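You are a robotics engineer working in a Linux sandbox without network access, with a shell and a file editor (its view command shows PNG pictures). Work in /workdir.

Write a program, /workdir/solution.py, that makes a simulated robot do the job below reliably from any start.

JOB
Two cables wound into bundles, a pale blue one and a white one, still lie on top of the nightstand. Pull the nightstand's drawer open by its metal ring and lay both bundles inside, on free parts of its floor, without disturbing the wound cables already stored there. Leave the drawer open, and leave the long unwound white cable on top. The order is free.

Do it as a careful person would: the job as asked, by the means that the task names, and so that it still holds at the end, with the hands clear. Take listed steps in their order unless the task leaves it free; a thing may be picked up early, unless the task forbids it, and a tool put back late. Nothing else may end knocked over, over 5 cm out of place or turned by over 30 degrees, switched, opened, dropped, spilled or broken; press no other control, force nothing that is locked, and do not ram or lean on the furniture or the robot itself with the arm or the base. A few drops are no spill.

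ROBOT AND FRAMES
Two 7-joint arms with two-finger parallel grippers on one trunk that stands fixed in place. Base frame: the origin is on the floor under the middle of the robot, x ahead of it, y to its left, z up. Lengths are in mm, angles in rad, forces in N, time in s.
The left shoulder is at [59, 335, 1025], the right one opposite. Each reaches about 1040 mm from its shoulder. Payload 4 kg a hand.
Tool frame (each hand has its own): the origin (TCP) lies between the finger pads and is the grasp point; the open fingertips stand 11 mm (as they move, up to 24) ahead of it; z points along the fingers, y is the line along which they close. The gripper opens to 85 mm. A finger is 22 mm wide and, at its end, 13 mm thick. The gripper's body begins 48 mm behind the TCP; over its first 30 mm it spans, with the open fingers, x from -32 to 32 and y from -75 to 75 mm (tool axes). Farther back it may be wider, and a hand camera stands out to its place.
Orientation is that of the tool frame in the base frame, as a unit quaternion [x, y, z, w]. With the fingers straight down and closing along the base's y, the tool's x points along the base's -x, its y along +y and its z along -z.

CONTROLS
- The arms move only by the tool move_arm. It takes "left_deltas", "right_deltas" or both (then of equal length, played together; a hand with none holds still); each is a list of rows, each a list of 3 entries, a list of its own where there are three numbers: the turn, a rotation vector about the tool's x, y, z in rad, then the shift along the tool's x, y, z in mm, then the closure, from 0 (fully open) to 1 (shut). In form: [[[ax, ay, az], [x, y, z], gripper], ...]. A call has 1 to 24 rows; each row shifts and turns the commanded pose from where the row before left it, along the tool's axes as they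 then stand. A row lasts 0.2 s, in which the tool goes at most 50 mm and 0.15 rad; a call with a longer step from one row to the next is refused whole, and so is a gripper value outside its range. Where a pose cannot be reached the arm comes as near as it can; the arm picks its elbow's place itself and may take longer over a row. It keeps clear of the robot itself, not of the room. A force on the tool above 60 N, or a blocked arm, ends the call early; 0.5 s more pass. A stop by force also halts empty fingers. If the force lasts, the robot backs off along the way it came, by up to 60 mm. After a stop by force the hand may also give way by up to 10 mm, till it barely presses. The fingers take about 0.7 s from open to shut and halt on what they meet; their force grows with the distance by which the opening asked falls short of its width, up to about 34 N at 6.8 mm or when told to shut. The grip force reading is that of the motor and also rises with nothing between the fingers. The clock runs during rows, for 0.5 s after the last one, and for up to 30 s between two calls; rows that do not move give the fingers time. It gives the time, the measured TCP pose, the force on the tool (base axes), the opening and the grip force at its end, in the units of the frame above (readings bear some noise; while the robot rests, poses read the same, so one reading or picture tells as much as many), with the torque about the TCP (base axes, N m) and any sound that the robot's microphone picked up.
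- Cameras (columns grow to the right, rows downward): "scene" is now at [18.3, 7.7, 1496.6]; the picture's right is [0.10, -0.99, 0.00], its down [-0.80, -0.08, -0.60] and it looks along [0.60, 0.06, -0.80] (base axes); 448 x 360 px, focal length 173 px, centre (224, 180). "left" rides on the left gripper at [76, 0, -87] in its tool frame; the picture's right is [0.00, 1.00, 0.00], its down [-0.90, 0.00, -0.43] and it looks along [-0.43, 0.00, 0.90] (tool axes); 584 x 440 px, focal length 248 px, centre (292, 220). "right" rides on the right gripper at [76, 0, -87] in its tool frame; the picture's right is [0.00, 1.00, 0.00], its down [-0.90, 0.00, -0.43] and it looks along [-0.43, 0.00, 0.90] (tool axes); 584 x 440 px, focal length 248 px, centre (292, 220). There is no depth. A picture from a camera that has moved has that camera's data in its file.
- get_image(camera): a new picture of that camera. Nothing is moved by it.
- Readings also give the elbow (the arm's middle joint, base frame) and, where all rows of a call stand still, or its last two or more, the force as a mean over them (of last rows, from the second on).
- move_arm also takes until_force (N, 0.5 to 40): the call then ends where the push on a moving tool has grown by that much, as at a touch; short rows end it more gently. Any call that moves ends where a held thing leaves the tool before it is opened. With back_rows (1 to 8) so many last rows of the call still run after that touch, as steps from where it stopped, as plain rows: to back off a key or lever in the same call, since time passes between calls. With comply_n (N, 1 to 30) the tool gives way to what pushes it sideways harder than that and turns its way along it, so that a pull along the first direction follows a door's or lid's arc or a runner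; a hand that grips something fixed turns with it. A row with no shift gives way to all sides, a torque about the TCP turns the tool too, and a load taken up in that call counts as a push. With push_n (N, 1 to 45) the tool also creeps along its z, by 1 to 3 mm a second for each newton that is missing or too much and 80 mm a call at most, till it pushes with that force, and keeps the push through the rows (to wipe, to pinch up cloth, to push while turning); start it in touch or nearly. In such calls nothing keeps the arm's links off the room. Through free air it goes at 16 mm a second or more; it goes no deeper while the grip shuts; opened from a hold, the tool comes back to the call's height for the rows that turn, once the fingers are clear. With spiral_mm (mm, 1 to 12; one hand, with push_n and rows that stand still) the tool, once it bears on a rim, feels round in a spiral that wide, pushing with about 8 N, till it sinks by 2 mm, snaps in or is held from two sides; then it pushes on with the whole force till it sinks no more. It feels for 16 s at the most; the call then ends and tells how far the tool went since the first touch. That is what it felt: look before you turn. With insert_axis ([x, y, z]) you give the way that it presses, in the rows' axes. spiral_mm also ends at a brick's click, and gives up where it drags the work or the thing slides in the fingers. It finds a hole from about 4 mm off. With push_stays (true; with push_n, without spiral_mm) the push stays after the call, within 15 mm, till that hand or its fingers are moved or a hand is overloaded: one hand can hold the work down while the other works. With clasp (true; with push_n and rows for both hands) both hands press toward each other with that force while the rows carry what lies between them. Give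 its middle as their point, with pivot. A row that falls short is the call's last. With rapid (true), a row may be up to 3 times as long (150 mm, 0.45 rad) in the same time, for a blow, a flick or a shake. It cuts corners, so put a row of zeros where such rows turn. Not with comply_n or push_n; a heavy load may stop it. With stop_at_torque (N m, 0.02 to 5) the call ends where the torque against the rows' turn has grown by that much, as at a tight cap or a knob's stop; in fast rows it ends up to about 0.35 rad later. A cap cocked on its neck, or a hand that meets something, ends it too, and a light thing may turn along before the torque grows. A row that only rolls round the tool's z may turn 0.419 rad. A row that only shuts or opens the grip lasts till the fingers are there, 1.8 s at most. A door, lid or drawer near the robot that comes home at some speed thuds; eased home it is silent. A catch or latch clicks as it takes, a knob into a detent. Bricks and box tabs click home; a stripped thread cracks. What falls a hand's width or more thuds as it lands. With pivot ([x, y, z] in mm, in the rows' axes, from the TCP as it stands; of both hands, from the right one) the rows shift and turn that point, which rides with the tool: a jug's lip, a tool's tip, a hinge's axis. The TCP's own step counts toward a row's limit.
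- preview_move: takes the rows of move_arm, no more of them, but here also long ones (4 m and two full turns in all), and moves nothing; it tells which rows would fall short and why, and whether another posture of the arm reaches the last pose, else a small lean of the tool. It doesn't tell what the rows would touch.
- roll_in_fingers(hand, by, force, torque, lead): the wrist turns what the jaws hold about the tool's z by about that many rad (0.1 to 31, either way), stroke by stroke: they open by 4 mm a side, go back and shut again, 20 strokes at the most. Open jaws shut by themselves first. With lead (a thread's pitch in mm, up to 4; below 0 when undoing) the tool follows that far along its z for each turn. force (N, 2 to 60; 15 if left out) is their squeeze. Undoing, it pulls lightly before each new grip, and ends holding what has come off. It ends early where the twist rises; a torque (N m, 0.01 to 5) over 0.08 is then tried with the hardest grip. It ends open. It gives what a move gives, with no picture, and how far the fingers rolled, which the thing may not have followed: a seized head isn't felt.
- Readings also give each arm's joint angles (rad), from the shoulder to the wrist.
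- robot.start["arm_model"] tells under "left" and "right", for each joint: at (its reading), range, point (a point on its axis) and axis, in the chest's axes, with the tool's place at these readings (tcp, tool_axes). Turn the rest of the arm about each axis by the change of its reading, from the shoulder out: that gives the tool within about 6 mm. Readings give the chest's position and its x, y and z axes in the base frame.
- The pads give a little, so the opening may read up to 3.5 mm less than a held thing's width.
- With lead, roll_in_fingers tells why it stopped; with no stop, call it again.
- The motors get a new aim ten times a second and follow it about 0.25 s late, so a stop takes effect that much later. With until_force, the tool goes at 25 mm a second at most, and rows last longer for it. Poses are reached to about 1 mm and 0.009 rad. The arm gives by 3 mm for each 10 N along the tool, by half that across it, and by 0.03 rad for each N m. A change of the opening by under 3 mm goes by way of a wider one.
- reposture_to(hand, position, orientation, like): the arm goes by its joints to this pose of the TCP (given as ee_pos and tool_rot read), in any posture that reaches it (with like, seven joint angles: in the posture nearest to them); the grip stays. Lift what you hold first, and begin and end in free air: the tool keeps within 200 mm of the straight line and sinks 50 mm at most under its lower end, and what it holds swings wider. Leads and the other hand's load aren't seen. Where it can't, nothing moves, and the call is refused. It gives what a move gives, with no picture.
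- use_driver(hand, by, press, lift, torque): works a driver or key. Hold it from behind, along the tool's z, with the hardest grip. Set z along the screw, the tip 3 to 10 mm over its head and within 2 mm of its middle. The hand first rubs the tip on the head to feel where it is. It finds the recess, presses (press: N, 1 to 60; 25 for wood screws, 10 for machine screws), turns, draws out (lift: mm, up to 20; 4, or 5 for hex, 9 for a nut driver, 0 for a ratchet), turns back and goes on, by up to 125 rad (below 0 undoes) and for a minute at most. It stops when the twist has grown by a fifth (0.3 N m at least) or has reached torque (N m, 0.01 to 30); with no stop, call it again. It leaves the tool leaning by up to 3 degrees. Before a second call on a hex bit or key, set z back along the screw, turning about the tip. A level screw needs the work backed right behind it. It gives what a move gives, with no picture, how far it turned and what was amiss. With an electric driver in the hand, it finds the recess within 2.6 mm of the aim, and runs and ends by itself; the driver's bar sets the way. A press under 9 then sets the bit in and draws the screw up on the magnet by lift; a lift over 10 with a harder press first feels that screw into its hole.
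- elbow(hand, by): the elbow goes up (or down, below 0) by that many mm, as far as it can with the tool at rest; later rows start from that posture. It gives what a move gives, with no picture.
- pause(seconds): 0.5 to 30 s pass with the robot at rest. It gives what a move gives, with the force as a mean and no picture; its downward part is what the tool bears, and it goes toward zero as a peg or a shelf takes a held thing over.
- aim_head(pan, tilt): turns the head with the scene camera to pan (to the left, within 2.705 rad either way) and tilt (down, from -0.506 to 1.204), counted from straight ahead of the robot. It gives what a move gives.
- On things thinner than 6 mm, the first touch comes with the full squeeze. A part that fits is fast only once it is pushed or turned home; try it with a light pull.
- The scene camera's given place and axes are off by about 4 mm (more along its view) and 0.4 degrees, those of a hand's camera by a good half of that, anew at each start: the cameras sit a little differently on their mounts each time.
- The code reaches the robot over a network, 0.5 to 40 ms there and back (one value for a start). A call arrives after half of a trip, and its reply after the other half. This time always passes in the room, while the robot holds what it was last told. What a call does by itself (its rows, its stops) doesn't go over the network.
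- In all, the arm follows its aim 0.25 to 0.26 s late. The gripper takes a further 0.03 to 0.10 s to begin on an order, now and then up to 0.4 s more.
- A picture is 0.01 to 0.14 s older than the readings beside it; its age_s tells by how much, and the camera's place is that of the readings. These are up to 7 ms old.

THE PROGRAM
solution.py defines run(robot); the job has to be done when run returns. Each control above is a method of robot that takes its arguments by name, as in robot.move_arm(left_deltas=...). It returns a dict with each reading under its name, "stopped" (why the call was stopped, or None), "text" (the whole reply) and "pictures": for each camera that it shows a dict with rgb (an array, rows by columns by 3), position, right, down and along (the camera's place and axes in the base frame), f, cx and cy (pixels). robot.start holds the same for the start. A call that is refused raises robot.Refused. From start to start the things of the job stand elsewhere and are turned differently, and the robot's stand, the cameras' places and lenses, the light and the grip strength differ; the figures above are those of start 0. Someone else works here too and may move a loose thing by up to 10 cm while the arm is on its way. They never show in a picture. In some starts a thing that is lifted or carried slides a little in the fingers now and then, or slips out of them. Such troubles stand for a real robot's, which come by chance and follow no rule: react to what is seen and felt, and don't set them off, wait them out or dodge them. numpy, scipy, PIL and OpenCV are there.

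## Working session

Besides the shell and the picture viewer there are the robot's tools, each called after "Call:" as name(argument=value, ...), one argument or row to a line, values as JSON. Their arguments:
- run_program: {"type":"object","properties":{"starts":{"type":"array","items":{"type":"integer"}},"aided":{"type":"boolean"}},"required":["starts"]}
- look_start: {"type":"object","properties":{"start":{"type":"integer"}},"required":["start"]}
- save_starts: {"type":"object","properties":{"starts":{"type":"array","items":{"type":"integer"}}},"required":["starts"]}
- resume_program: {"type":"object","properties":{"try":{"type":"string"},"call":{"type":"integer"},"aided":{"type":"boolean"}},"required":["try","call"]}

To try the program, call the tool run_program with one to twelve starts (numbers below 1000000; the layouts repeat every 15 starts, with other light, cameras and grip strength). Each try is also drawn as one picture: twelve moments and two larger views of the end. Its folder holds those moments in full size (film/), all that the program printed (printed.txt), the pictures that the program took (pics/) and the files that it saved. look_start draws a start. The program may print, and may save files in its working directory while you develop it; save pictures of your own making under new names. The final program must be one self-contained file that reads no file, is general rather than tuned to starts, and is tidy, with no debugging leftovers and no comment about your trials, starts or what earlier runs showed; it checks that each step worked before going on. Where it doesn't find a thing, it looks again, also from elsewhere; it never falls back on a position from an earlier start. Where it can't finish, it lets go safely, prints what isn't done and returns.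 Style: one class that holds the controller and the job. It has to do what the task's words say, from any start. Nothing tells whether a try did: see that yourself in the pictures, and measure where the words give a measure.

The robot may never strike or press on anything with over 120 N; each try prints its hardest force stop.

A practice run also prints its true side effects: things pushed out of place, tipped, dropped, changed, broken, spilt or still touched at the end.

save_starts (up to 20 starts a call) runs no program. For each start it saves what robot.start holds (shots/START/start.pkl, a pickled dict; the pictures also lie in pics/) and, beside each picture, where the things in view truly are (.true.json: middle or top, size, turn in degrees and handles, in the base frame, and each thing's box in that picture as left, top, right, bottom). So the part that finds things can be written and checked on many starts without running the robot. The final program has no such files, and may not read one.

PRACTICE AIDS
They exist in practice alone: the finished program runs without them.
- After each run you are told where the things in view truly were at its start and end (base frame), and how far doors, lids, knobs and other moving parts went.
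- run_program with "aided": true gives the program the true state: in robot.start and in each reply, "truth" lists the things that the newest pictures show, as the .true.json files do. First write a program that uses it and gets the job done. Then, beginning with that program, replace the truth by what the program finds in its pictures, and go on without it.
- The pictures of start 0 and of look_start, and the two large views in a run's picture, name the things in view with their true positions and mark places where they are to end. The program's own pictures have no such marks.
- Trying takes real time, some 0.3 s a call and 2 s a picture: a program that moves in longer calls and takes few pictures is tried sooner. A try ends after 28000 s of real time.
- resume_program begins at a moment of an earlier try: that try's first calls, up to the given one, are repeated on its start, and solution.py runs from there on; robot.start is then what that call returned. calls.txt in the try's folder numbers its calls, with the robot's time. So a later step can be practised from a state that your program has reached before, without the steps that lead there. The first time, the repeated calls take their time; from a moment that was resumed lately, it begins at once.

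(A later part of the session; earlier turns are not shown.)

View /workdir/v/a.png

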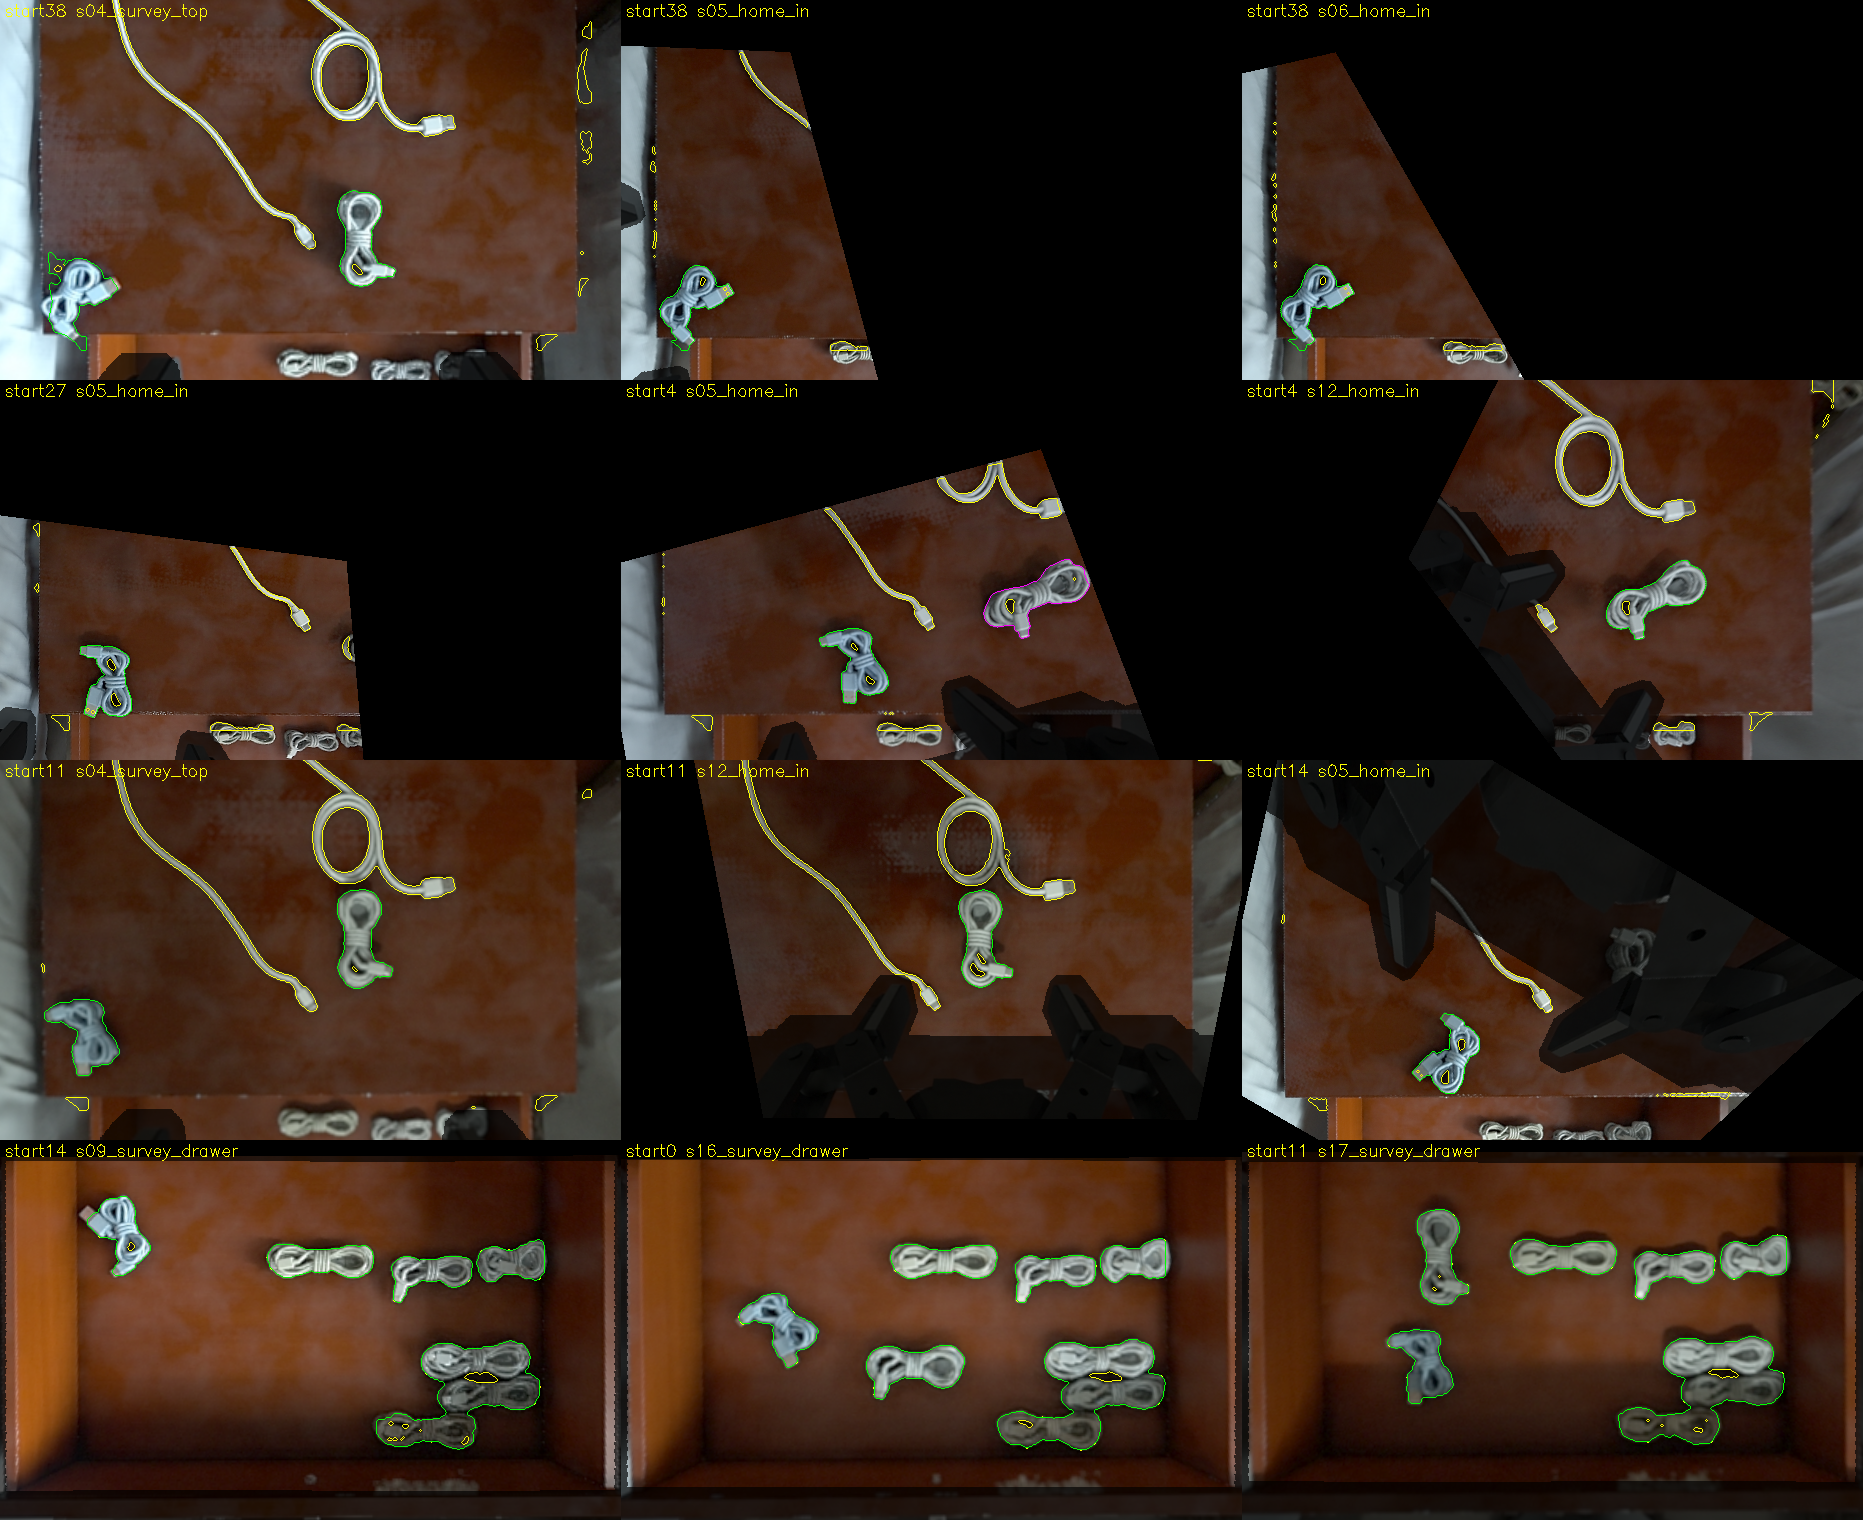

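```bash
cd /workdir && ls && wc -l job.py && cat job.py
```

```text
base.py
dev.sh
edit1.py
job.py
job_v1.py
main.py
pics
runs
shim.py
shots
solution.py
start0
t_rough.py
tools.py
v
831 job.py
"""Pull the nightstand's drawer open by its ring and lay the two cable bundles from the top inside.

Lengths are in mm and angles in rad. Once the nightstand is found, all places are given in its
frame: the origin is on the floor under the middle of its front, x points into it, y to the left
and z up. A pose is a pair of the TCP's place and a matrix whose columns are the tool's axes.
"""
from functools import lru_cache
from itertools import product
from types import SimpleNamespace

import cv2
import numpy as np
from scipy import ndimage
from scipy.spatial import cKDTree
from scipy.spatial.transform import Rotation

HANDS = ("left", "right")
X, Y, Z = np.eye(3)
DEGREE = np.pi / 180

# The furniture's dimensions.
TOP_Z, TOP_HALF_WIDTH, TOP_DEPTH = 520, 277, 425
RIM_Z, FLOOR_Z, FLOOR_HALF_WIDTH, PANEL = 500, 390, 235, 20
RING_Z, RING_STANDOFF, RING_HALF_WIDTH, RING_HALF_HEIGHT = 435, 12, 21, 16
BED_Z, PILLOW_Z, PILLOW_Y = 565, 900, 400
BUNDLE_MID_Z = 13

# The hand's dimensions.
FULL_OPENING, PAD_HALF_WIDTH, FINGER_THICKNESS = 85, 11, 13
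CAMERA_IN_TOOL = np.array([76.0, 0.0, -87.0])
WRIST_BEHIND_TCP, WRIST_REACH = 310, 724

# The job's settings.
PULL, OPEN_ENOUGH, RING_GAP = 285, 255, 64
BUNDLES, TRIES = 2, 12
HOVER, CARRY_LIFT, SAFE_Z = 95, 40, 750
REST_POSTURE = [0.0, 0.45, 0.0, 2.2, 0.0, 0.4, 0.0]
CHART_X, CHART_Y = np.arange(-320.0, 480.0), np.arange(-360.0, 361.0)


class DrawerJob:
    """The arms' controller, the vision and the steps of the job."""

    def __init__(self, robot):
        self.robot = robot
        self.reading = robot.start
        self.origin, self.turn = np.zeros(3), np.eye(3)
        self.closure = dict.fromkeys(HANDS, 0.0)
        self.parked = set()
        self.pulled = 0.0
        self.drawer_chart = None
        self.settled = None
        self.stowed = 0
        self.notes = []

    # ------------------------------------------------------------------ geometry

    @staticmethod
    def rotation(vector):
        return Rotation.from_rotvec(vector).as_matrix()

    @staticmethod
    def tool_axes(heading, pitch, roll=0.0):
        """Fingers down with the camera toward heading; pitch leans them that way, roll across."""
        return Rotation.from_euler("ZXY", [heading, roll + np.pi, pitch]).as_matrix()

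    @staticmethod
    def tip_ahead(opening):
        """How far the fingertips stand ahead of the TCP: they close along an arc."""
        return np.sqrt(57.0 ** 2 - (opening / 2 - 4.7) ** 2) * 0.92 - 28.3

    @classmethod
    def finger_boxes(cls, opening):
        """The fingers, their links and the palm as (low corner, high corner) in the tool frame."""
        tip, half = cls.tip_ahead(opening), opening / 2
        side = [((-PAD_HALF_WIDTH, half, tip - 40), (PAD_HALF_WIDTH, half + FINGER_THICKNESS, tip)),
                ((-19, half - 4, -60), (19, half + 30, tip - 40)),
                ((-19, 40, -60), (19, 75, -36))]
        mirrored = [((a[0], -b[1], a[2]), (b[0], -a[1], b[2])) for a, b in side]
        return side + mirrored + [((-32, -75, -85), (32, 75, -50))]

    @classmethod
    @lru_cache
    def hand_points(cls, opening):
        """Points that fill the hand with its wrist and cameras, in the tool frame."""
        boxes = cls.finger_boxes(opening) + [((62, -17, -120), (102, 17, -78)),
                                             ((40, -48, -185), (88, 48, -140))]
        points = [point for low, high in boxes for point in product(
            *(np.linspace(a, b, 2 + int((b - a) / 14)) for a, b in zip(low, high)))]
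        points += [(46 * np.cos(a), 46 * np.sin(a), z)
                   for a in np.arange(16) * np.pi / 8 for z in range(-350, -89, 13)]
        return np.array(points)

    def keeps_clear(self, grasp, bundle):
        """Whether the hand in this grasp stays off the furniture and the other bundles."""
        shape = self.hand_points(grasp.gap)
        points = shape @ grasp.axes.T + grasp.position
        low_parts = points[points[:, 2] < bundle.level + 30, :2]
        if len(bundle.lumps) and cKDTree(bundle.lumps).query(low_parts)[0].min() < 4:
            return False
        far = 3000
        boxes = [((0, 0, RIM_Z), (far, TOP_HALF_WIDTH, TOP_Z)),
                 ((TOP_DEPTH - 10, 0, 0), (far, far, far)),
                 ((-self.pulled, 0, 0), (PANEL - self.pulled, TOP_HALF_WIDTH, RIM_Z)),
                 ((-self.pulled, FLOOR_HALF_WIDTH, 0), (far, far, RIM_Z)),
                 ((-far, TOP_HALF_WIDTH + 30, 0), (far, far, BED_Z)),
                 ((-50, PILLOW_Y, 0), (far, far, PILLOW_Z)),
                 ((-far, 0, 0), (far, far, FLOOR_Z))]
        points = points[(shape[:, 2] < -15) | (abs(points[:, 2] - bundle.level - 30) < 18)]
        points[:, 1] = abs(points[:, 1])
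        return all(np.linalg.norm(points - np.clip(points, low, high), axis=1).min() > 7
                   for low, high in boxes)

    def from_base(self, point):
        return (np.asarray(point, float) - self.origin) @ self.turn

    def shift_frame(self, x, y, yaw):
        self.origin = self.origin + self.turn @ [x, y, 0]
        self.turn = self.turn @ self.rotation(yaw * Z)

    def shoulder(self, hand):
        """The shoulder's place in the base frame."""
        start = self.robot.start
        joint = start["arm_model"][hand]["point"][1]
        return np.array(start["chest position"]) + np.array(joint) @ np.array(start["chest axes"])

    def stretch(self, hand, position, axes):
        """The distance from shoulder to wrist with the tool at this place (or these places)."""
        wrist = position - WRIST_BEHIND_TCP * axes[:, 2]
        return np.linalg.norm(wrist - self.from_base(self.shoulder(hand)), axis=-1)

    def hands_by_distance(self, point):
        return sorted(HANDS, key=lambda h: np.linalg.norm(self.from_base(self.shoulder(h)) - point))

    # ------------------------------------------------------------------ arm control

    def pose(self, hand):
        axes = Rotation.from_quat(self.reading[hand + "_tool_rot"]).as_matrix()
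        return self.from_base(self.reading[hand + "_ee_pos"]), self.turn.T @ axes

    def opening(self, hand):
        return self.reading[hand + "_opening"]

    def rows(self, hand, path, step, turn):
        """The rows that take the tool through these poses, none longer than step and turn."""
        rows = []
        position, axes = self.pose(hand)
        for goal, goal_axes in path:
            spin = Rotation.from_matrix(axes.T @ goal_axes).as_rotvec()
            shift = goal - position
            count = 1 + int(max(np.linalg.norm(shift) / step, np.linalg.norm(spin) / turn))
            for k in range(count):
                local = shift @ axes @ self.rotation(spin * k / count)
                rows.append([(spin / count).tolist(), (local / count).tolist(), self.closure[hand]])
            position, axes = goal, goal_axes
        return rows

    def feasible(self, hand, path):
        rows = self.rows(hand, path, np.inf, np.inf)
        try:
            reply = self.robot.preview_move(**{hand + "_deltas": rows})
        except self.robot.Refused:
            return False
        return "fall short" not in reply["text"]

    def follow(self, hand, path, step=45, turn=0.14, **options):
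        """Move through the poses and tell whether the tool arrived unhindered."""
        self.parked.discard(hand)
        rows = self.rows(hand, path, step, turn)
        for first in range(0, len(rows), 24):
            self.reading = self.robot.move_arm(**{hand + "_deltas": rows[first:first + 24]}, **options)
            if self.reading["stopped"]:
                return False
        return np.linalg.norm(self.pose(hand)[0] - path[-1][0]) < 12

    def nudge(self, hand, shift, **options):
        position, axes = self.pose(hand)
        return self.follow(hand, [(position + shift, axes)], **options)

    def feel(self, hand, goal, force):
        """Go slowly toward the goal and tell whether the tool touched something on the way."""
        self.follow(hand, [goal], step=3.5, until_force=force)
        return "force" in (self.reading["stopped"] or "")

    def grip(self, hand, opening):
        """Set the fingers to this opening; 0 squeezes what is between them."""
        self.closure[hand] = float(np.clip(1 - opening / FULL_OPENING, 0, 1))
        still = [[0, 0, 0], [0, 0, 0], self.closure[hand]]
        self.reading = self.robot.move_arm(**{hand + "_deltas": [still]})

    def route(self, hand, goal, then=()):
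        """A way to the goal, rolling either way round, from which the arm can go on as given."""
        position, axes = self.pose(hand)
        swing = Rotation.align_vectors([goal[1][:, 2]], [axes[:, 2]])[0].as_rotvec()
        twist = Rotation.from_matrix((self.rotation(swing) @ axes).T @ goal[1]).as_rotvec()[2]
        for roll in (twist, twist - np.copysign(2 * np.pi, twist)):
            parts = np.linspace(0, 1, 3 + int(abs(roll)))[1:]
            path = [(position + (goal[0] - position) * part,
                     self.rotation(swing * part) @ axes @ self.rotation(roll * part * Z))
                    for part in parts]
            if self.feasible(hand, path + list(then)):
                return path
        return None

    def travel(self, hand, goal, then=()):
        """Bring the empty hand to the goal with the other one out of the way."""
        for other in HANDS:
            if other != hand:
                self.park(other)
        path = self.route(hand, goal, then)
        if path is None and hand not in self.parked:
            self.park(hand)
            path = self.route(hand, goal, then)
        return path is not None and self.follow(hand, path)

    def rise(self, hand, height):
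        lack = height - self.pose(hand)[0][2]
        if lack > 5:
            self.nudge(hand, lack * Z)

    def park(self, hand):
        """Bring the empty hand to rest high in front of its shoulder, its joints in mid-range."""
        if hand in self.parked:
            return
        self.rise(hand, SAFE_Z)
        shoulder = self.shoulder(hand)
        place = shoulder + 380 * X + 20 * np.sign(shoulder[1]) * Y - 190 * Z
        axes = self.tool_axes(0, 10 * DEGREE)
        try:
            self.reading = self.robot.reposture_to(
                hand=hand, position=place.tolist(), like=REST_POSTURE,
                orientation=Rotation.from_matrix(axes).as_quat().tolist())
        except self.robot.Refused:
            place = self.from_base(place)
            self.follow(hand, self.route(hand, (place, self.turn.T @ axes))
                        or [(place, self.pose(hand)[1])])
        self.parked.add(hand)

    # ------------------------------------------------------------------ vision

    def project(self, view, points):
        """The column and row at which the view shows these points."""
        rays = np.asarray(points, float) @ self.turn.T + self.origin - view.position
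        depth = np.maximum(rays @ view.along, 1.0)
        return np.stack([view.cx - 0.5 + view.f * (rays @ view.right) / depth,
                         view.cy - 0.5 + view.f * (rays @ view.down) / depth], axis=-1)

    def sample(self, view, image, points):
        """The image's values at these points, and 0 where they are out of the picture."""
        pixels = np.moveaxis(self.project(view, points)[..., ::-1], -1, 0)
        return ndimage.map_coordinates(image.astype(np.float32), pixels, order=1)

    def outline(self, view, corners):
        """The pixels that the convex body with these corners covers."""
        mask = np.zeros(view.rgb.shape[:2], np.uint8)
        pixels = np.clip(self.project(view, corners), -20000, 20000).round().astype(np.int32)
        return cv2.fillConvexPoly(mask, cv2.convexHull(pixels), 1) > 0

    def analyse(self, picture, hand=None):
        """Add to a picture where it shows red wood, where pale things, and where it is unblocked."""
        view = SimpleNamespace(**picture)
        red, green, _ = cv2.split(cv2.GaussianBlur(view.rgb.astype(np.float32), (0, 0), 0.6))
        redness = (red - green) / (red + green + 4)
        redness -= np.median(redness[redness < 0.12])
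        view.wood = np.clip((redness - 0.07) / 0.12, 0, 1)
        view.pale = np.clip((0.19 - redness) / 0.12, 0, 1)
        blocked = np.zeros(redness.shape, bool)
        if hand:
            position, axes = self.pose(hand)
            for box in self.finger_boxes(min(self.opening(hand), FULL_OPENING)):
                blocked |= self.outline(view, np.array(list(product(*zip(*box)))) @ axes.T + position)
        view.clear = ~ndimage.binary_dilation(blocked, iterations=7)
        return view

    def snap(self, camera):
        picture = self.robot.get_image(camera=camera)["pictures"][camera]
        return self.analyse(picture, camera if camera in HANDS else None)

    def views(self, eyes, pitch):
        """Yield hand-camera pictures from those of these places that a hand can get to."""
        axes = self.tool_axes(0, pitch)
        for eye in eyes:
            hands = sorted(self.hands_by_distance(eye), key=lambda h: h in self.parked)
            for hand in hands:
                self.closure[hand] = 0.0
                if self.travel(hand, (np.array(eye) - axes @ CAMERA_IN_TOOL, axes)):
                    yield self.snap(hand)
                    break

    def fit(self, view, inside, outside, spans, steps):
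        """The shift (x, y, yaw) that best puts the inside points on wood and the others off it."""
        shifts = np.array(list(product(*(np.arange(-a, a + b / 2, b) for a, b in zip(spans, steps)))))
        evidence = (view.wood - 0.5) * view.clear
        scores = np.zeros(len(shifts))
        for yaw in np.unique(shifts[:, 2]):
            chosen = shifts[:, 2] == yaw
            for points, sign in ((inside, 1), (outside, -1)):
                moved = np.array(points) @ self.rotation(yaw * Z).T + (shifts[chosen] * (1, 1, 0))[:, None]
                scores[chosen] += sign * self.sample(view, evidence, moved).mean(axis=1)
        return shifts[scores.argmax()], scores.max()

    def chart(self, view, level):
        """Seen from above, the cables on the top or on the drawer's floor, and what is in view."""
        x, y = np.meshgrid(CHART_X, CHART_Y, indexing="ij")
        grid = np.dstack([x, y, np.full(x.shape, level + BUNDLE_MID_Z)])
        usable = view.clear
        if level == TOP_Z:
            bounds = (x > -12) & (x < TOP_DEPTH + 15) & (abs(y) < TOP_HALF_WIDTH + 5)
        else:
            front = PANEL - self.pulled
            bounds = (x > front) & (x < 70) & (abs(y) < FLOOR_HALF_WIDTH)
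            mouth = product((front + 4, -4), (-FLOOR_HALF_WIDTH, FLOOR_HALF_WIDTH), (RIM_Z, TOP_Z))
            mouth = np.array(list(mouth))
            usable = usable & self.outline(view, mouth[::2]) & self.outline(view, mouth[1::2] * (1, 2, 1))
        seen = self.sample(view, usable, grid) > 0.9
< truncated lines 333-562 >
...H * np.cos(pitch) + 6 * np.sin(pitch)
        behind = PAD_HALF_WIDTH / np.cos(pitch) + 8 * np.tan(pitch)
        reach = (ahead + behind) / 2
        options = []
        for offset in range(-12, 13, 2):
            band = abs(along - offset) <= reach
            if not band.any():
                continue
            low, high = across[band].min(), across[band].max()
            middle, width = (low + high) / 2, high - low
            first, second = along[band & (across < low + 2.5)], along[band & (across > high - 2.5)]
            skew = max(0, first.min() - second.max(), second.min() - first.max())
            needed = 2 * abs(across[abs(along - offset) <= reach + 5] - middle).max()
            gap = min(round(needed) + 14, FULL_OPENING)
            outside = abs(others - (offset, middle)) - (reach + 3, gap / 2 + FINGER_THICKNESS)
            room = outside.max(axis=1).min(initial=20)
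            if needed < FULL_OPENING - 8:
                options.append(SimpleNamespace(
                    cost=width / 8 + abs(offset) / 8 + skew / 5 + np.clip(6 - room, 0, 20) / 3,
                    centre=bundle.centre + frame @ (offset + behind - reach, middle),
                    width=width, gap=gap, tip_height=2.5 if room > 0 else 6.0))
        return min(options, key=lambda option: option.cost, default=None)

    def seat(self, pinch, axes, level):
        """The TCP's place with the fingertips just off the surface, and the pads' bite there."""
        tilt_x, tilt_y, steepness = abs(axes[2])
        lowest = max(self.tip_ahead(w) * steepness + PAD_HALF_WIDTH * tilt_x + (w / 2 + 7) * tilt_y
                     for w in (pinch.gap, pinch.width))
        back = (lowest + pinch.tip_height - BUNDLE_MID_Z) / steepness
        position = np.append(pinch.centre, level + BUNDLE_MID_Z) - back * axes[:, 2]
        return position, self.tip_ahead(pinch.width) - back + 6 * tilt_x

    def grasps(self, bundle, current):
        """The grasps within reach, best first; those like the current one are preferred."""
        shoulders = {hand: self.from_base(self.shoulder(hand)) for hand in HANDS}
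        found = []
        for heading, pitch in product(np.arange(36) * 10 * DEGREE, np.arange(0, 61, 6) * DEGREE):
            pinch = self.pinch(bundle, heading, pitch)
            for roll in np.arange(-16, 17, 4) * DEGREE if pinch else ():
                axes = self.tool_axes(heading, pitch, roll)
                position, bite = self.seat(pinch, axes, bundle.level)
                for hand, shoulder in shoulders.items():
                    stretch = np.linalg.norm(position - WRIST_BEHIND_TCP * axes[:, 2] - shoulder)
                    if stretch > WRIST_REACH or bite < 3:
                        continue
                    bearing = np.arctan2(*(position - shoulder)[1::-1])
                    cost = (pinch.cost + 2.5 * abs(pitch - 12 * DEGREE) + 5 * abs(roll)
                            + max(0, 9 - bite) / 3 + max(0, stretch - WRIST_REACH + 20) / 25
                            + 0.3 * (1 - np.cos(heading - bearing)))
                    if current:
                        cost += 2 * (hand != current.hand) + 1.5 * np.linalg.norm(axes - current.axes)
                    found.append(SimpleNamespace(hand=hand, position=position, axes=axes, cost=cost,
                                                 gap=pinch.gap, heading=heading))
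        return sorted(found, key=lambda grasp: grasp.cost)

    def spots(self, bundle, grasp):
        """Poses that lay the bundle, level as it was, on free floor: the best one for each turn."""
        chart = self.drawer_chart
        cables = chart.cables
        if bundle.level == FLOOR_Z:
            cables = cables & (self.distance_to(bundle.shape) > 8)
        room = self.distance_to(cables | ~(chart.seen & chart.bounds))
        from_cables = self.distance_to(cables)
        lanes = np.minimum.accumulate(from_cables[::-1])[::-1]
        height = grasp.position[2] - bundle.level + FLOOR_Z
        hand = self.hand_points(grasp.gap) @ grasp.axes.T + height * Z
        footprint = np.vstack([bundle.points[::25] - grasp.position[:2],
                               hand[hand[:, 2] < FLOOR_Z + 35, :2]])
        places = np.array(list(product(np.arange(PANEL - self.pulled, 0, 6),
                                       np.arange(-FLOOR_HALF_WIDTH, FLOOR_HALF_WIDTH, 6), [height])))
        found = []
        for yaw in np.arange(-9, 10) * 15 * DEGREE:
            turn = self.rotation(yaw * Z)
            axes, parts = turn @ grasp.axes, hand @ turn.T
            sunk = parts[parts[:, 2] < RIM_Z + 12]
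            walls = np.min([places[:, 0] + sunk[:, 0].min() + self.pulled - PANEL,
                            -places[:, 0] - parts[parts[:, 2] < TOP_Z + 12, 0].max(),
                            FLOOR_HALF_WIDTH - places[:, 1] - sunk[:, 1].max(),
                            FLOOR_HALF_WIDTH + places[:, 1] + sunk[:, 1].min()], axis=0)
            usable = (walls > 10) & (self.stretch(grasp.hand, places, axes) < WRIST_REACH - 5)
            covered = places[usable, None, :2] + footprint @ turn[:2, :2].T
            cells = self.cells(covered)
            margin = np.minimum(room[cells].min(axis=1), -covered[..., 0].max(axis=1))
            score = (np.minimum(margin, 35) + np.minimum(walls[usable], 25) - 6 * abs(yaw)
                     + 0.3 * np.minimum(lanes[self.cells(places[usable, :2])], 50)
                     + 0.1 * from_cables[cells].min(axis=1)
                     - 0.15 * places[usable, 0] * (self.stowed < BUNDLES - 1))
            if (margin > 12).any():
                best = np.where(margin > 12, score, -np.inf).argmax()
                found.append((score[best], places[usable][best], yaw))
        return [spot[1:] for spot in sorted(found, key=lambda spot: -spot[0])]

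    def carry_paths(self, grasp, place, yaw):
        """Ways from the grasp up, across and down to the place; first one that passes over no cable."""
        height = max(grasp.position[2], place[2]) + CARRY_LIFT
        start, end = np.append(grasp.position[:2], height), np.append(place[:2], height)
        axes = self.rotation(yaw * Z) @ grasp.axes
        ways = [[(2 * start + end) / 3, (start + 2 * end) / 3, end]]
        if grasp.position[2] > TOP_Z:
            from_cables = self.distance_to(self.drawer_chart.cables)
            for lane in end[1] + np.array([0, 25, -25, 50, -50, 75, -75, 100, -100]):
                edge, turning = np.array([30, lane, height]), np.array([end[0], lane, height])
                crossed = np.vstack([np.linspace(edge, turning, 20), np.linspace(turning, end, 10)])
                if abs(lane) < FLOOR_HALF_WIDTH - 60 and from_cables[self.cells(crossed[:, :2])].min() > 35:
                    ways.insert(0, [edge, turning, end])
                    break
        else:
            start[2] = end[2] = TOP_Z + CARRY_LIFT + place[2] - FLOOR_Z
            ways = [[(2 * start + end) / 3, (start + 2 * end) / 3, end]]
        for way in ways:
            turns = [self.rotation(yaw * part * Z) @ grasp.axes for part in (0, 0.6, 1)]
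            yield [(start, grasp.axes), *zip(way, turns), (place, axes)]

    def plans(self, bundle, current):
        """Yield grasps that keep clear of everything, each with a way into the drawer."""
        tried = []
        for grasp in self.grasps(bundle, current):
            if any(grasp.hand == other.hand and np.linalg.norm(grasp.axes - other.axes) < 0.2
                   for other in tried) or not self.keeps_clear(grasp, bundle):
                continue
            tried.append(grasp)
            for place, yaw in self.spots(bundle, grasp)[:2]:
                for carry in self.carry_paths(grasp, place, yaw):
                    yield grasp, carry
            if len(tried) > 20:
                return

    # ------------------------------------------------------------------ moving a bundle

    def survey_top(self):
        """The bundles on the top; if none shows while some are missing, look from elsewhere."""
        for view in self.views([(70, 0, 920), (130, 110, 880), (130, -110, 880)], 20 * DEGREE):
            found = self.bundles(self.chart(view, TOP_Z))
            if found or self.stowed >= BUNDLES:
                return found
        return []

    def hover(self, grasp, carry, level):
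        """Bring the open hand to where it sees the bundle and has only to go straight in."""
        hand, axes = grasp.hand, grasp.axes
        self.closure[hand] = 0.0
        rest = [(grasp.position, axes)] + carry
        if level == TOP_Z:
            return self.travel(hand, (grasp.position - HOVER * axes[:, 2], axes), rest)
        near = (grasp.position - 30 * axes[:, 2], axes)
        return self.travel(hand, (near[0] + (TOP_Z - FLOOR_Z + 25) * Z, axes), [near] + rest)

    def home_in(self, bundle):
        """Hover and look until the bundle lies where the plan has it; give bundle and plan."""
        current = None
        for looks in range(6):
            for grasp, carry in self.plans(bundle, current):
                if self.hover(grasp, carry, bundle.level):
                    break
            else:
                return None
            if current and (bundle.whole or looks > 2) and grasp.hand == current.hand \
                    and np.linalg.norm(grasp.position - current.position) < 12 \
                    and np.linalg.norm(grasp.axes - current.axes) < 0.35:
                return bundle, grasp, carry
            current = grasp
            seen = self.bundles(self.chart(self.snap(grasp.hand), bundle.level))
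            distances = [np.linalg.norm(other.centre - bundle.centre) for other in seen]
            if min(distances, default=np.inf) < 125:
                bundle = seen[np.argmin(distances)]
            elif bundle.level == FLOOR_Z:
                return bundle, grasp, carry
            else:
                return None
        return None

    def still_there(self, hand, bundle):
        """Whether a new picture shows the bundle where it was charted."""
        view = self.snap(hand)
        points = np.column_stack([bundle.points, np.full(len(bundle.points), bundle.level + BUNDLE_MID_Z)])
        visible = self.sample(view, view.clear, points) > 0.9
        return visible.mean() < 0.15 or self.sample(view, view.pale, points[visible]).mean() > 0.65

    def holds_bundle(self, hand):
        return self.closure[hand] == 1 and self.opening(hand) > 8

    def pick(self, bundle, grasp):
        """Go in round the bundle, check that it is there and shut the fingers on it."""
        hand, axes = grasp.hand, grasp.axes
        self.grip(hand, grasp.gap)
        near = (grasp.position - 35 * axes[:, 2], axes)
        if bundle.level == FLOOR_Z:
            self.feel(hand, near, 6)
        else:
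            self.follow(hand, [near], step=20)
        if not self.reading["stopped"]:
            self.feel(hand, (grasp.position, axes), 4)
        if np.linalg.norm(self.pose(hand)[0] - grasp.position) < 5 and self.still_there(hand, bundle):
            self.grip(hand, 0)
        return self.holds_bundle(hand)

    def set_down(self, hand, pose):
        """Lower the held bundle to the pose, or till it bears on what is under it."""
        goal = (pose[0] - 1.5 * Z, pose[1])
        if self.feel(hand, goal, 3) and self.holds_bundle(hand) and self.pose(hand)[0][2] > goal[0][2] + 6:
            self.feel(hand, goal, 8)

    def carry(self, grasp, path):
        """Carry the bundle along the path and set it down; where the way fails, put it back."""
        hand = grasp.hand
        place, axes = path[-1]
        legs = (path[:1], path[1:-1], [(place + 35 * Z, axes)])
        if all(self.follow(hand, leg, step=20, turn=0.1) and self.holds_bundle(hand) for leg in legs):
            self.set_down(hand, path[-1])
            return self.holds_bundle(hand)
        if self.holds_bundle(hand):
            self.rise(hand, path[0][0][2])
            self.follow(hand, path[:1], step=20, turn=0.1)
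            self.set_down(hand, (grasp.position, grasp.axes))
        return False

    def let_go(self, hand, gap):
        self.grip(hand, gap)
        self.nudge(hand, -30 * self.pose(hand)[1][:, 2], step=10)
        self.rise(hand, BED_Z + 60)

    def transfer(self, bundle):
        """Move the bundle to free floor. Give what then lies in the drawer but not as it should."""
        plan = self.home_in(bundle)
        if plan is None:
            return bundle if bundle.level == FLOOR_Z else None
        bundle, grasp, path = plan
        picked = self.pick(bundle, grasp)
        laid = picked and self.carry(grasp, path)
        left_at = self.pose(grasp.hand)[0][:2]
        self.let_go(grasp.hand, grasp.gap)
        if not picked and bundle.level == TOP_Z:
            return None
        self.survey_drawer()
        fresh = min(self.bundles(self.drawer_chart), default=None,
                    key=lambda other: np.linalg.norm(other.centre - left_at))
        if fresh and laid and fresh.alone:
            self.settle()
            print("A bundle is laid in the drawer.")
            return None
        return fresh

    def settle(self):
        self.settled = self.drawer_chart.cables
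        self.stowed += 1

    def stow_bundles(self):
        self.settled = self.drawer_chart.cables
        for attempt in range(TRIES):
            left_over = sorted(self.survey_top(), key=lambda bundle: -bundle.centre[1])
            if not left_over or self.stowed >= BUNDLES:
                break
            astray = self.transfer(left_over[(attempt - self.stowed) // 2 % len(left_over)])
            for _ in range(3):
                astray = astray and self.transfer(astray)
            if astray:
                self.settle()
                self.notes.append("a bundle came to lie in the drawer where it could not be laid anew")
        if self.stowed < BUNDLES or left_over:
            raise RuntimeError(f"{self.stowed} of {BUNDLES} bundles are in the drawer")

    # ------------------------------------------------------------------ the job

    def clear_hands(self):
        """Set down what a hand still holds and bring both to rest."""
        for hand in HANDS:
            if self.closure[hand] == 1:
                position, axes = self.pose(hand)
                if self.holds_bundle(hand) and position[0] > -self.pulled:
                    self.set_down(hand, (np.append(position[:2], FLOOR_Z), axes))
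                self.let_go(hand, self.opening(hand) + 20)
            self.park(hand)

    def run(self):
        try:
            self.find_nightstand()
            self.open_drawer()
            self.stow_bundles()
        except (RuntimeError, self.robot.Refused) as trouble:
            self.notes.append(str(trouble))
        self.clear_hands()
        print("Not done: " + "; ".join(self.notes) + "." if self.notes
              else "Done: both bundles lie in the open drawer.")


def run(robot):
    DrawerJob(robot).run()
```

```bash
cd /workdir && cat shim.py dev.sh tools.py && ls runs
```

```text
import time as _time, pickle as _pickle
class _Debug(DrawerJob):
    n = 0
    def log(s, *a): print(f"[{s.reading['t']:.1f}]", *a, file=open('log.txt', 'a'))
    def follow(s, hand, path, **kw):
        ok = super().follow(hand, path, **kw); r = s.reading
        s.log('follow', hand, np.round(path[-1][0]), 'err', np.round(s.pose(hand)[0]-path[-1][0], 1), 'F', r[hand+'_wrist_force'], 'op', r[hand+'_opening'], 'q', np.round(r[hand+'_joint angles'], 1).tolist(), 'elb', round(r[hand+'_elbow'][2]), ok, r['stopped'] or '', [l for l in r['text'].split('\n') if 'reach' in l or 'sound' in l or 'heard' in l] or '')
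        return ok
    def grip(s, hand, w):
        super().grip(hand, w); s.log('grip', round(w), s.opening(hand), s.reading[hand+'_grip_force'], s.reading['stopped'] or '')
    def feasible(s, hand, path):
        rows = s.rows(hand, path, np.inf, np.inf)
        try: t = s.robot.preview_move(**{hand+'_deltas': rows})['text']
        except s.robot.Refused as e: s.log('REFUSED', e); return False
        if 'fall short' in t: s.log('  preview', len(rows), t[:150])
        return 'fall short' not in t
    def snap(s, cam):
        v = super().snap(cam); s.n += 1
        d = {k: getattr(v, k) for k in ('rgb', 'position', 'right', 'down', 'along', 'f', 'cx', 'cy')}
        import sys; who = sys._getframe(1).f_code.co_name
        if who == 'views': who = sys._getframe(2).f_code.co_name
        _pickle.dump(dict(pic=d, cam=cam, who=who, origin=s.origin, turn=s.turn, pulled=s.pulled, reading={k: x for k, x in s.reading.items() if k != 'pictures'}), open(f's{s.n:02d}_{who}.pkl', 'wb'))
        return v
    def find_exactly(s, v):
        r = super().find_exactly(v); s.log('EXACT', r, s.origin.round(1), np.degrees(np.arctan2(s.turn[1, 0], s.turn[0, 0])).round(2)); return r
    def park(s, hand):
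        was = hand in s.parked; super().park(hand)
        if not was: s.log('PARK', hand, np.round(s.reading[hand+'_joint angles'], 1).tolist(), s.reading['stopped'] or '')
    def pull_ring(s, *a):
        s.log('FRAME', s.origin.round(1)); super().pull_ring(*a); s.log('PULLED', round(s.pulled, 1))
    def still_there(s, *a):
        r = super().still_there(*a); s.log('THERE', r); return r
    def find_ring(s, v):
        r = super().find_ring(v); s.log('RING', r); return r
    def bundles(s, *a, **k):
        r = super().bundles(*a, **k); s.log('BUNDLES', [(b.level, (s.origin[:2]+s.turn[:2, :2]@b.centre).round().tolist(), len(b.points), bool(b.whole), bool(b.alone)) for b in r]); return r
    def pick(s, b, g):
        z = g.axes[:, 2]; s.log('PICK', g.hand, g.position.round(), 'head', round(np.degrees(g.heading)), 'tilt', round(np.degrees(np.arccos(-z[2]))), 'roll', round(np.degrees(np.arcsin(g.axes[2, 1]))), 'gap', round(g.gap), 'cost', round(g.cost, 1)); return super().pick(b, g)
def run(robot):
    t = _time.time(); j = _Debug(robot); j.run(); print('real', round(_time.time()-t))
#!/bin/sh
cat /workdir/job.py /workdir/shim.py > /workdir/solution.py
import numpy as np, cv2, json, pickle
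from PIL import Image
def gam(im,g=0.6): return (255*(im/255.)**g).astype(np.uint8)
def sheet(ims,cols,name,labels=None):
    h=max(i.shape[0] for i in ims); w=max(i.shape[1] for i in ims)
    rows=(len(ims)+cols-1)//cols
    S=np.zeros((rows*h,cols*w,3),np.uint8)
    for k,i in enumerate(ims):
        r,c=divmod(k,cols); S[r*h:r*h+i.shape[0],c*w:c*w+i.shape[1]]=i
        if labels: cv2.putText(S,str(labels[k]),(c*w+4,r*h+16),cv2.FONT_HERSHEY_SIMPLEX,0.55,(255,255,0),1)
    Image.fromarray(S).save(name)
def start(i): return pickle.load(open(f'/workdir/shots/{i}/start.pkl','rb'))
def load(f):
    c=json.load(open(f.replace('.png','.json'))); c={k:np.array(v) if isinstance(v,list) else v for k,v in c.items()}
    c['rgb']=np.array(Image.open(f).convert('RGB')); return c
def ray(c,u,v): return c['along']+c['right']*(u-c['cx'])/c['f']+c['down']*(v-c['cy'])/c['f']
def hit(c,u,v,axis,val):
    d=ray(c,u,v); return c['position']+d*(val-c['position'][axis])/d[axis]
def proj(c,p):
    d=np.asarray(p,float)-c['position']; z=d@c['along']; return np.stack([c['cx']+c['f']*(d@c['right'])/z,c['cy']+c['f']*(d@c['down'])/z],-1)
def ortho(c,o,ex,ey,w,h,res=1.):
    a,b=np.meshgrid(np.arange(int(w/res))*res,np.arange(int(h/res))*res)
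    P=np.asarray(o,float)+a[...,None]*np.asarray(ex,float)+b[...,None]*np.asarray(ey,float)
    uv=proj(c,P).astype(np.float32)-0.5
    return cv2.remap(c['rgb'],uv[...,0],uv[...,1],cv2.INTER_CUBIC)
def tri(obs):
    A=np.zeros((3,3));b=np.zeros(3)
    for c,u,v in obs:
        d=ray(c,u,v); d/=np.linalg.norm(d); M=np.eye(3)-np.outer(d,d); A+=M;b+=M@c['position']
    return np.linalg.solve(A,b)
def grid(im,step,col=(0,255,0)):
    im=im.copy(); im[::step,::2]=col; im[::2,::step]=col; return im
import glob
def snaps(run,pat='*'): return [(f,pickle.load(open(f,'rb'))) for f in sorted(glob.glob(f'/workdir/runs/{run}/s[0-9]*_{pat}.pkl'))]
def contact(run,pat='*',cols=5,scale=.62,name='/workdir/v/a.png'):
    S=snaps(run,pat)
    sheet([cv2.resize(gam(d['pic']['rgb'],.75),None,fx=scale,fy=scale,interpolation=cv2.INTER_AREA) for f,d in S],cols,name,[f.split('/')[-2][4:]+' '+f.split('/')[-1][:-4] for f,d in S])
from types import SimpleNamespace as NS
def revive(d,startno=0):
    import job
    j=job.DrawerJob(NS(start=start(startno))); j.reading=d['reading']; j.origin=d['origin']; j.turn=d['turn']; j.pulled=d['pulled']
    return j,j.analyse(d['pic'],d['cam'] if d['cam']!='scene' else None)
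def overlay(j,v,level,known=None):
    import job
    c=j.chart(v,level); j.settled=np.zeros_like(c.cables) if known is None else known; B=j.bundles(c)
    x,y=np.meshgrid(job.CHART_X,job.CHART_Y,indexing='ij'); g=np.dstack([x,y,np.full(x.shape,level+13.)])
    im=gam(np.dstack([j.sample(v,v.rgb[...,k],g) for k in range(3)]),.7)
    im[~c.seen]//=3
    def cont(m,col): cv2.drawContours(im,cv2.findContours(m.astype(np.uint8),cv2.RETR_LIST,cv2.CHAIN_APPROX_NONE)[0],-1,col,1)
    im=np.ascontiguousarray(im); cont(c.cables,(255,255,0))
    for b in B: cont(b.shape,(0,255,0) if b.whole else (255,0,255))
    im=im[::-1,::-1]
    return (im[140:520,50:-50] if level==520 else im[420:800,50:-50]),B
002_start1
003_start2
004_start2
004_start9
005_start9
008_start4
009_start0
009_start11
009_start14
009_start16
009_start22
009_start27
009_start3
009_start38
```

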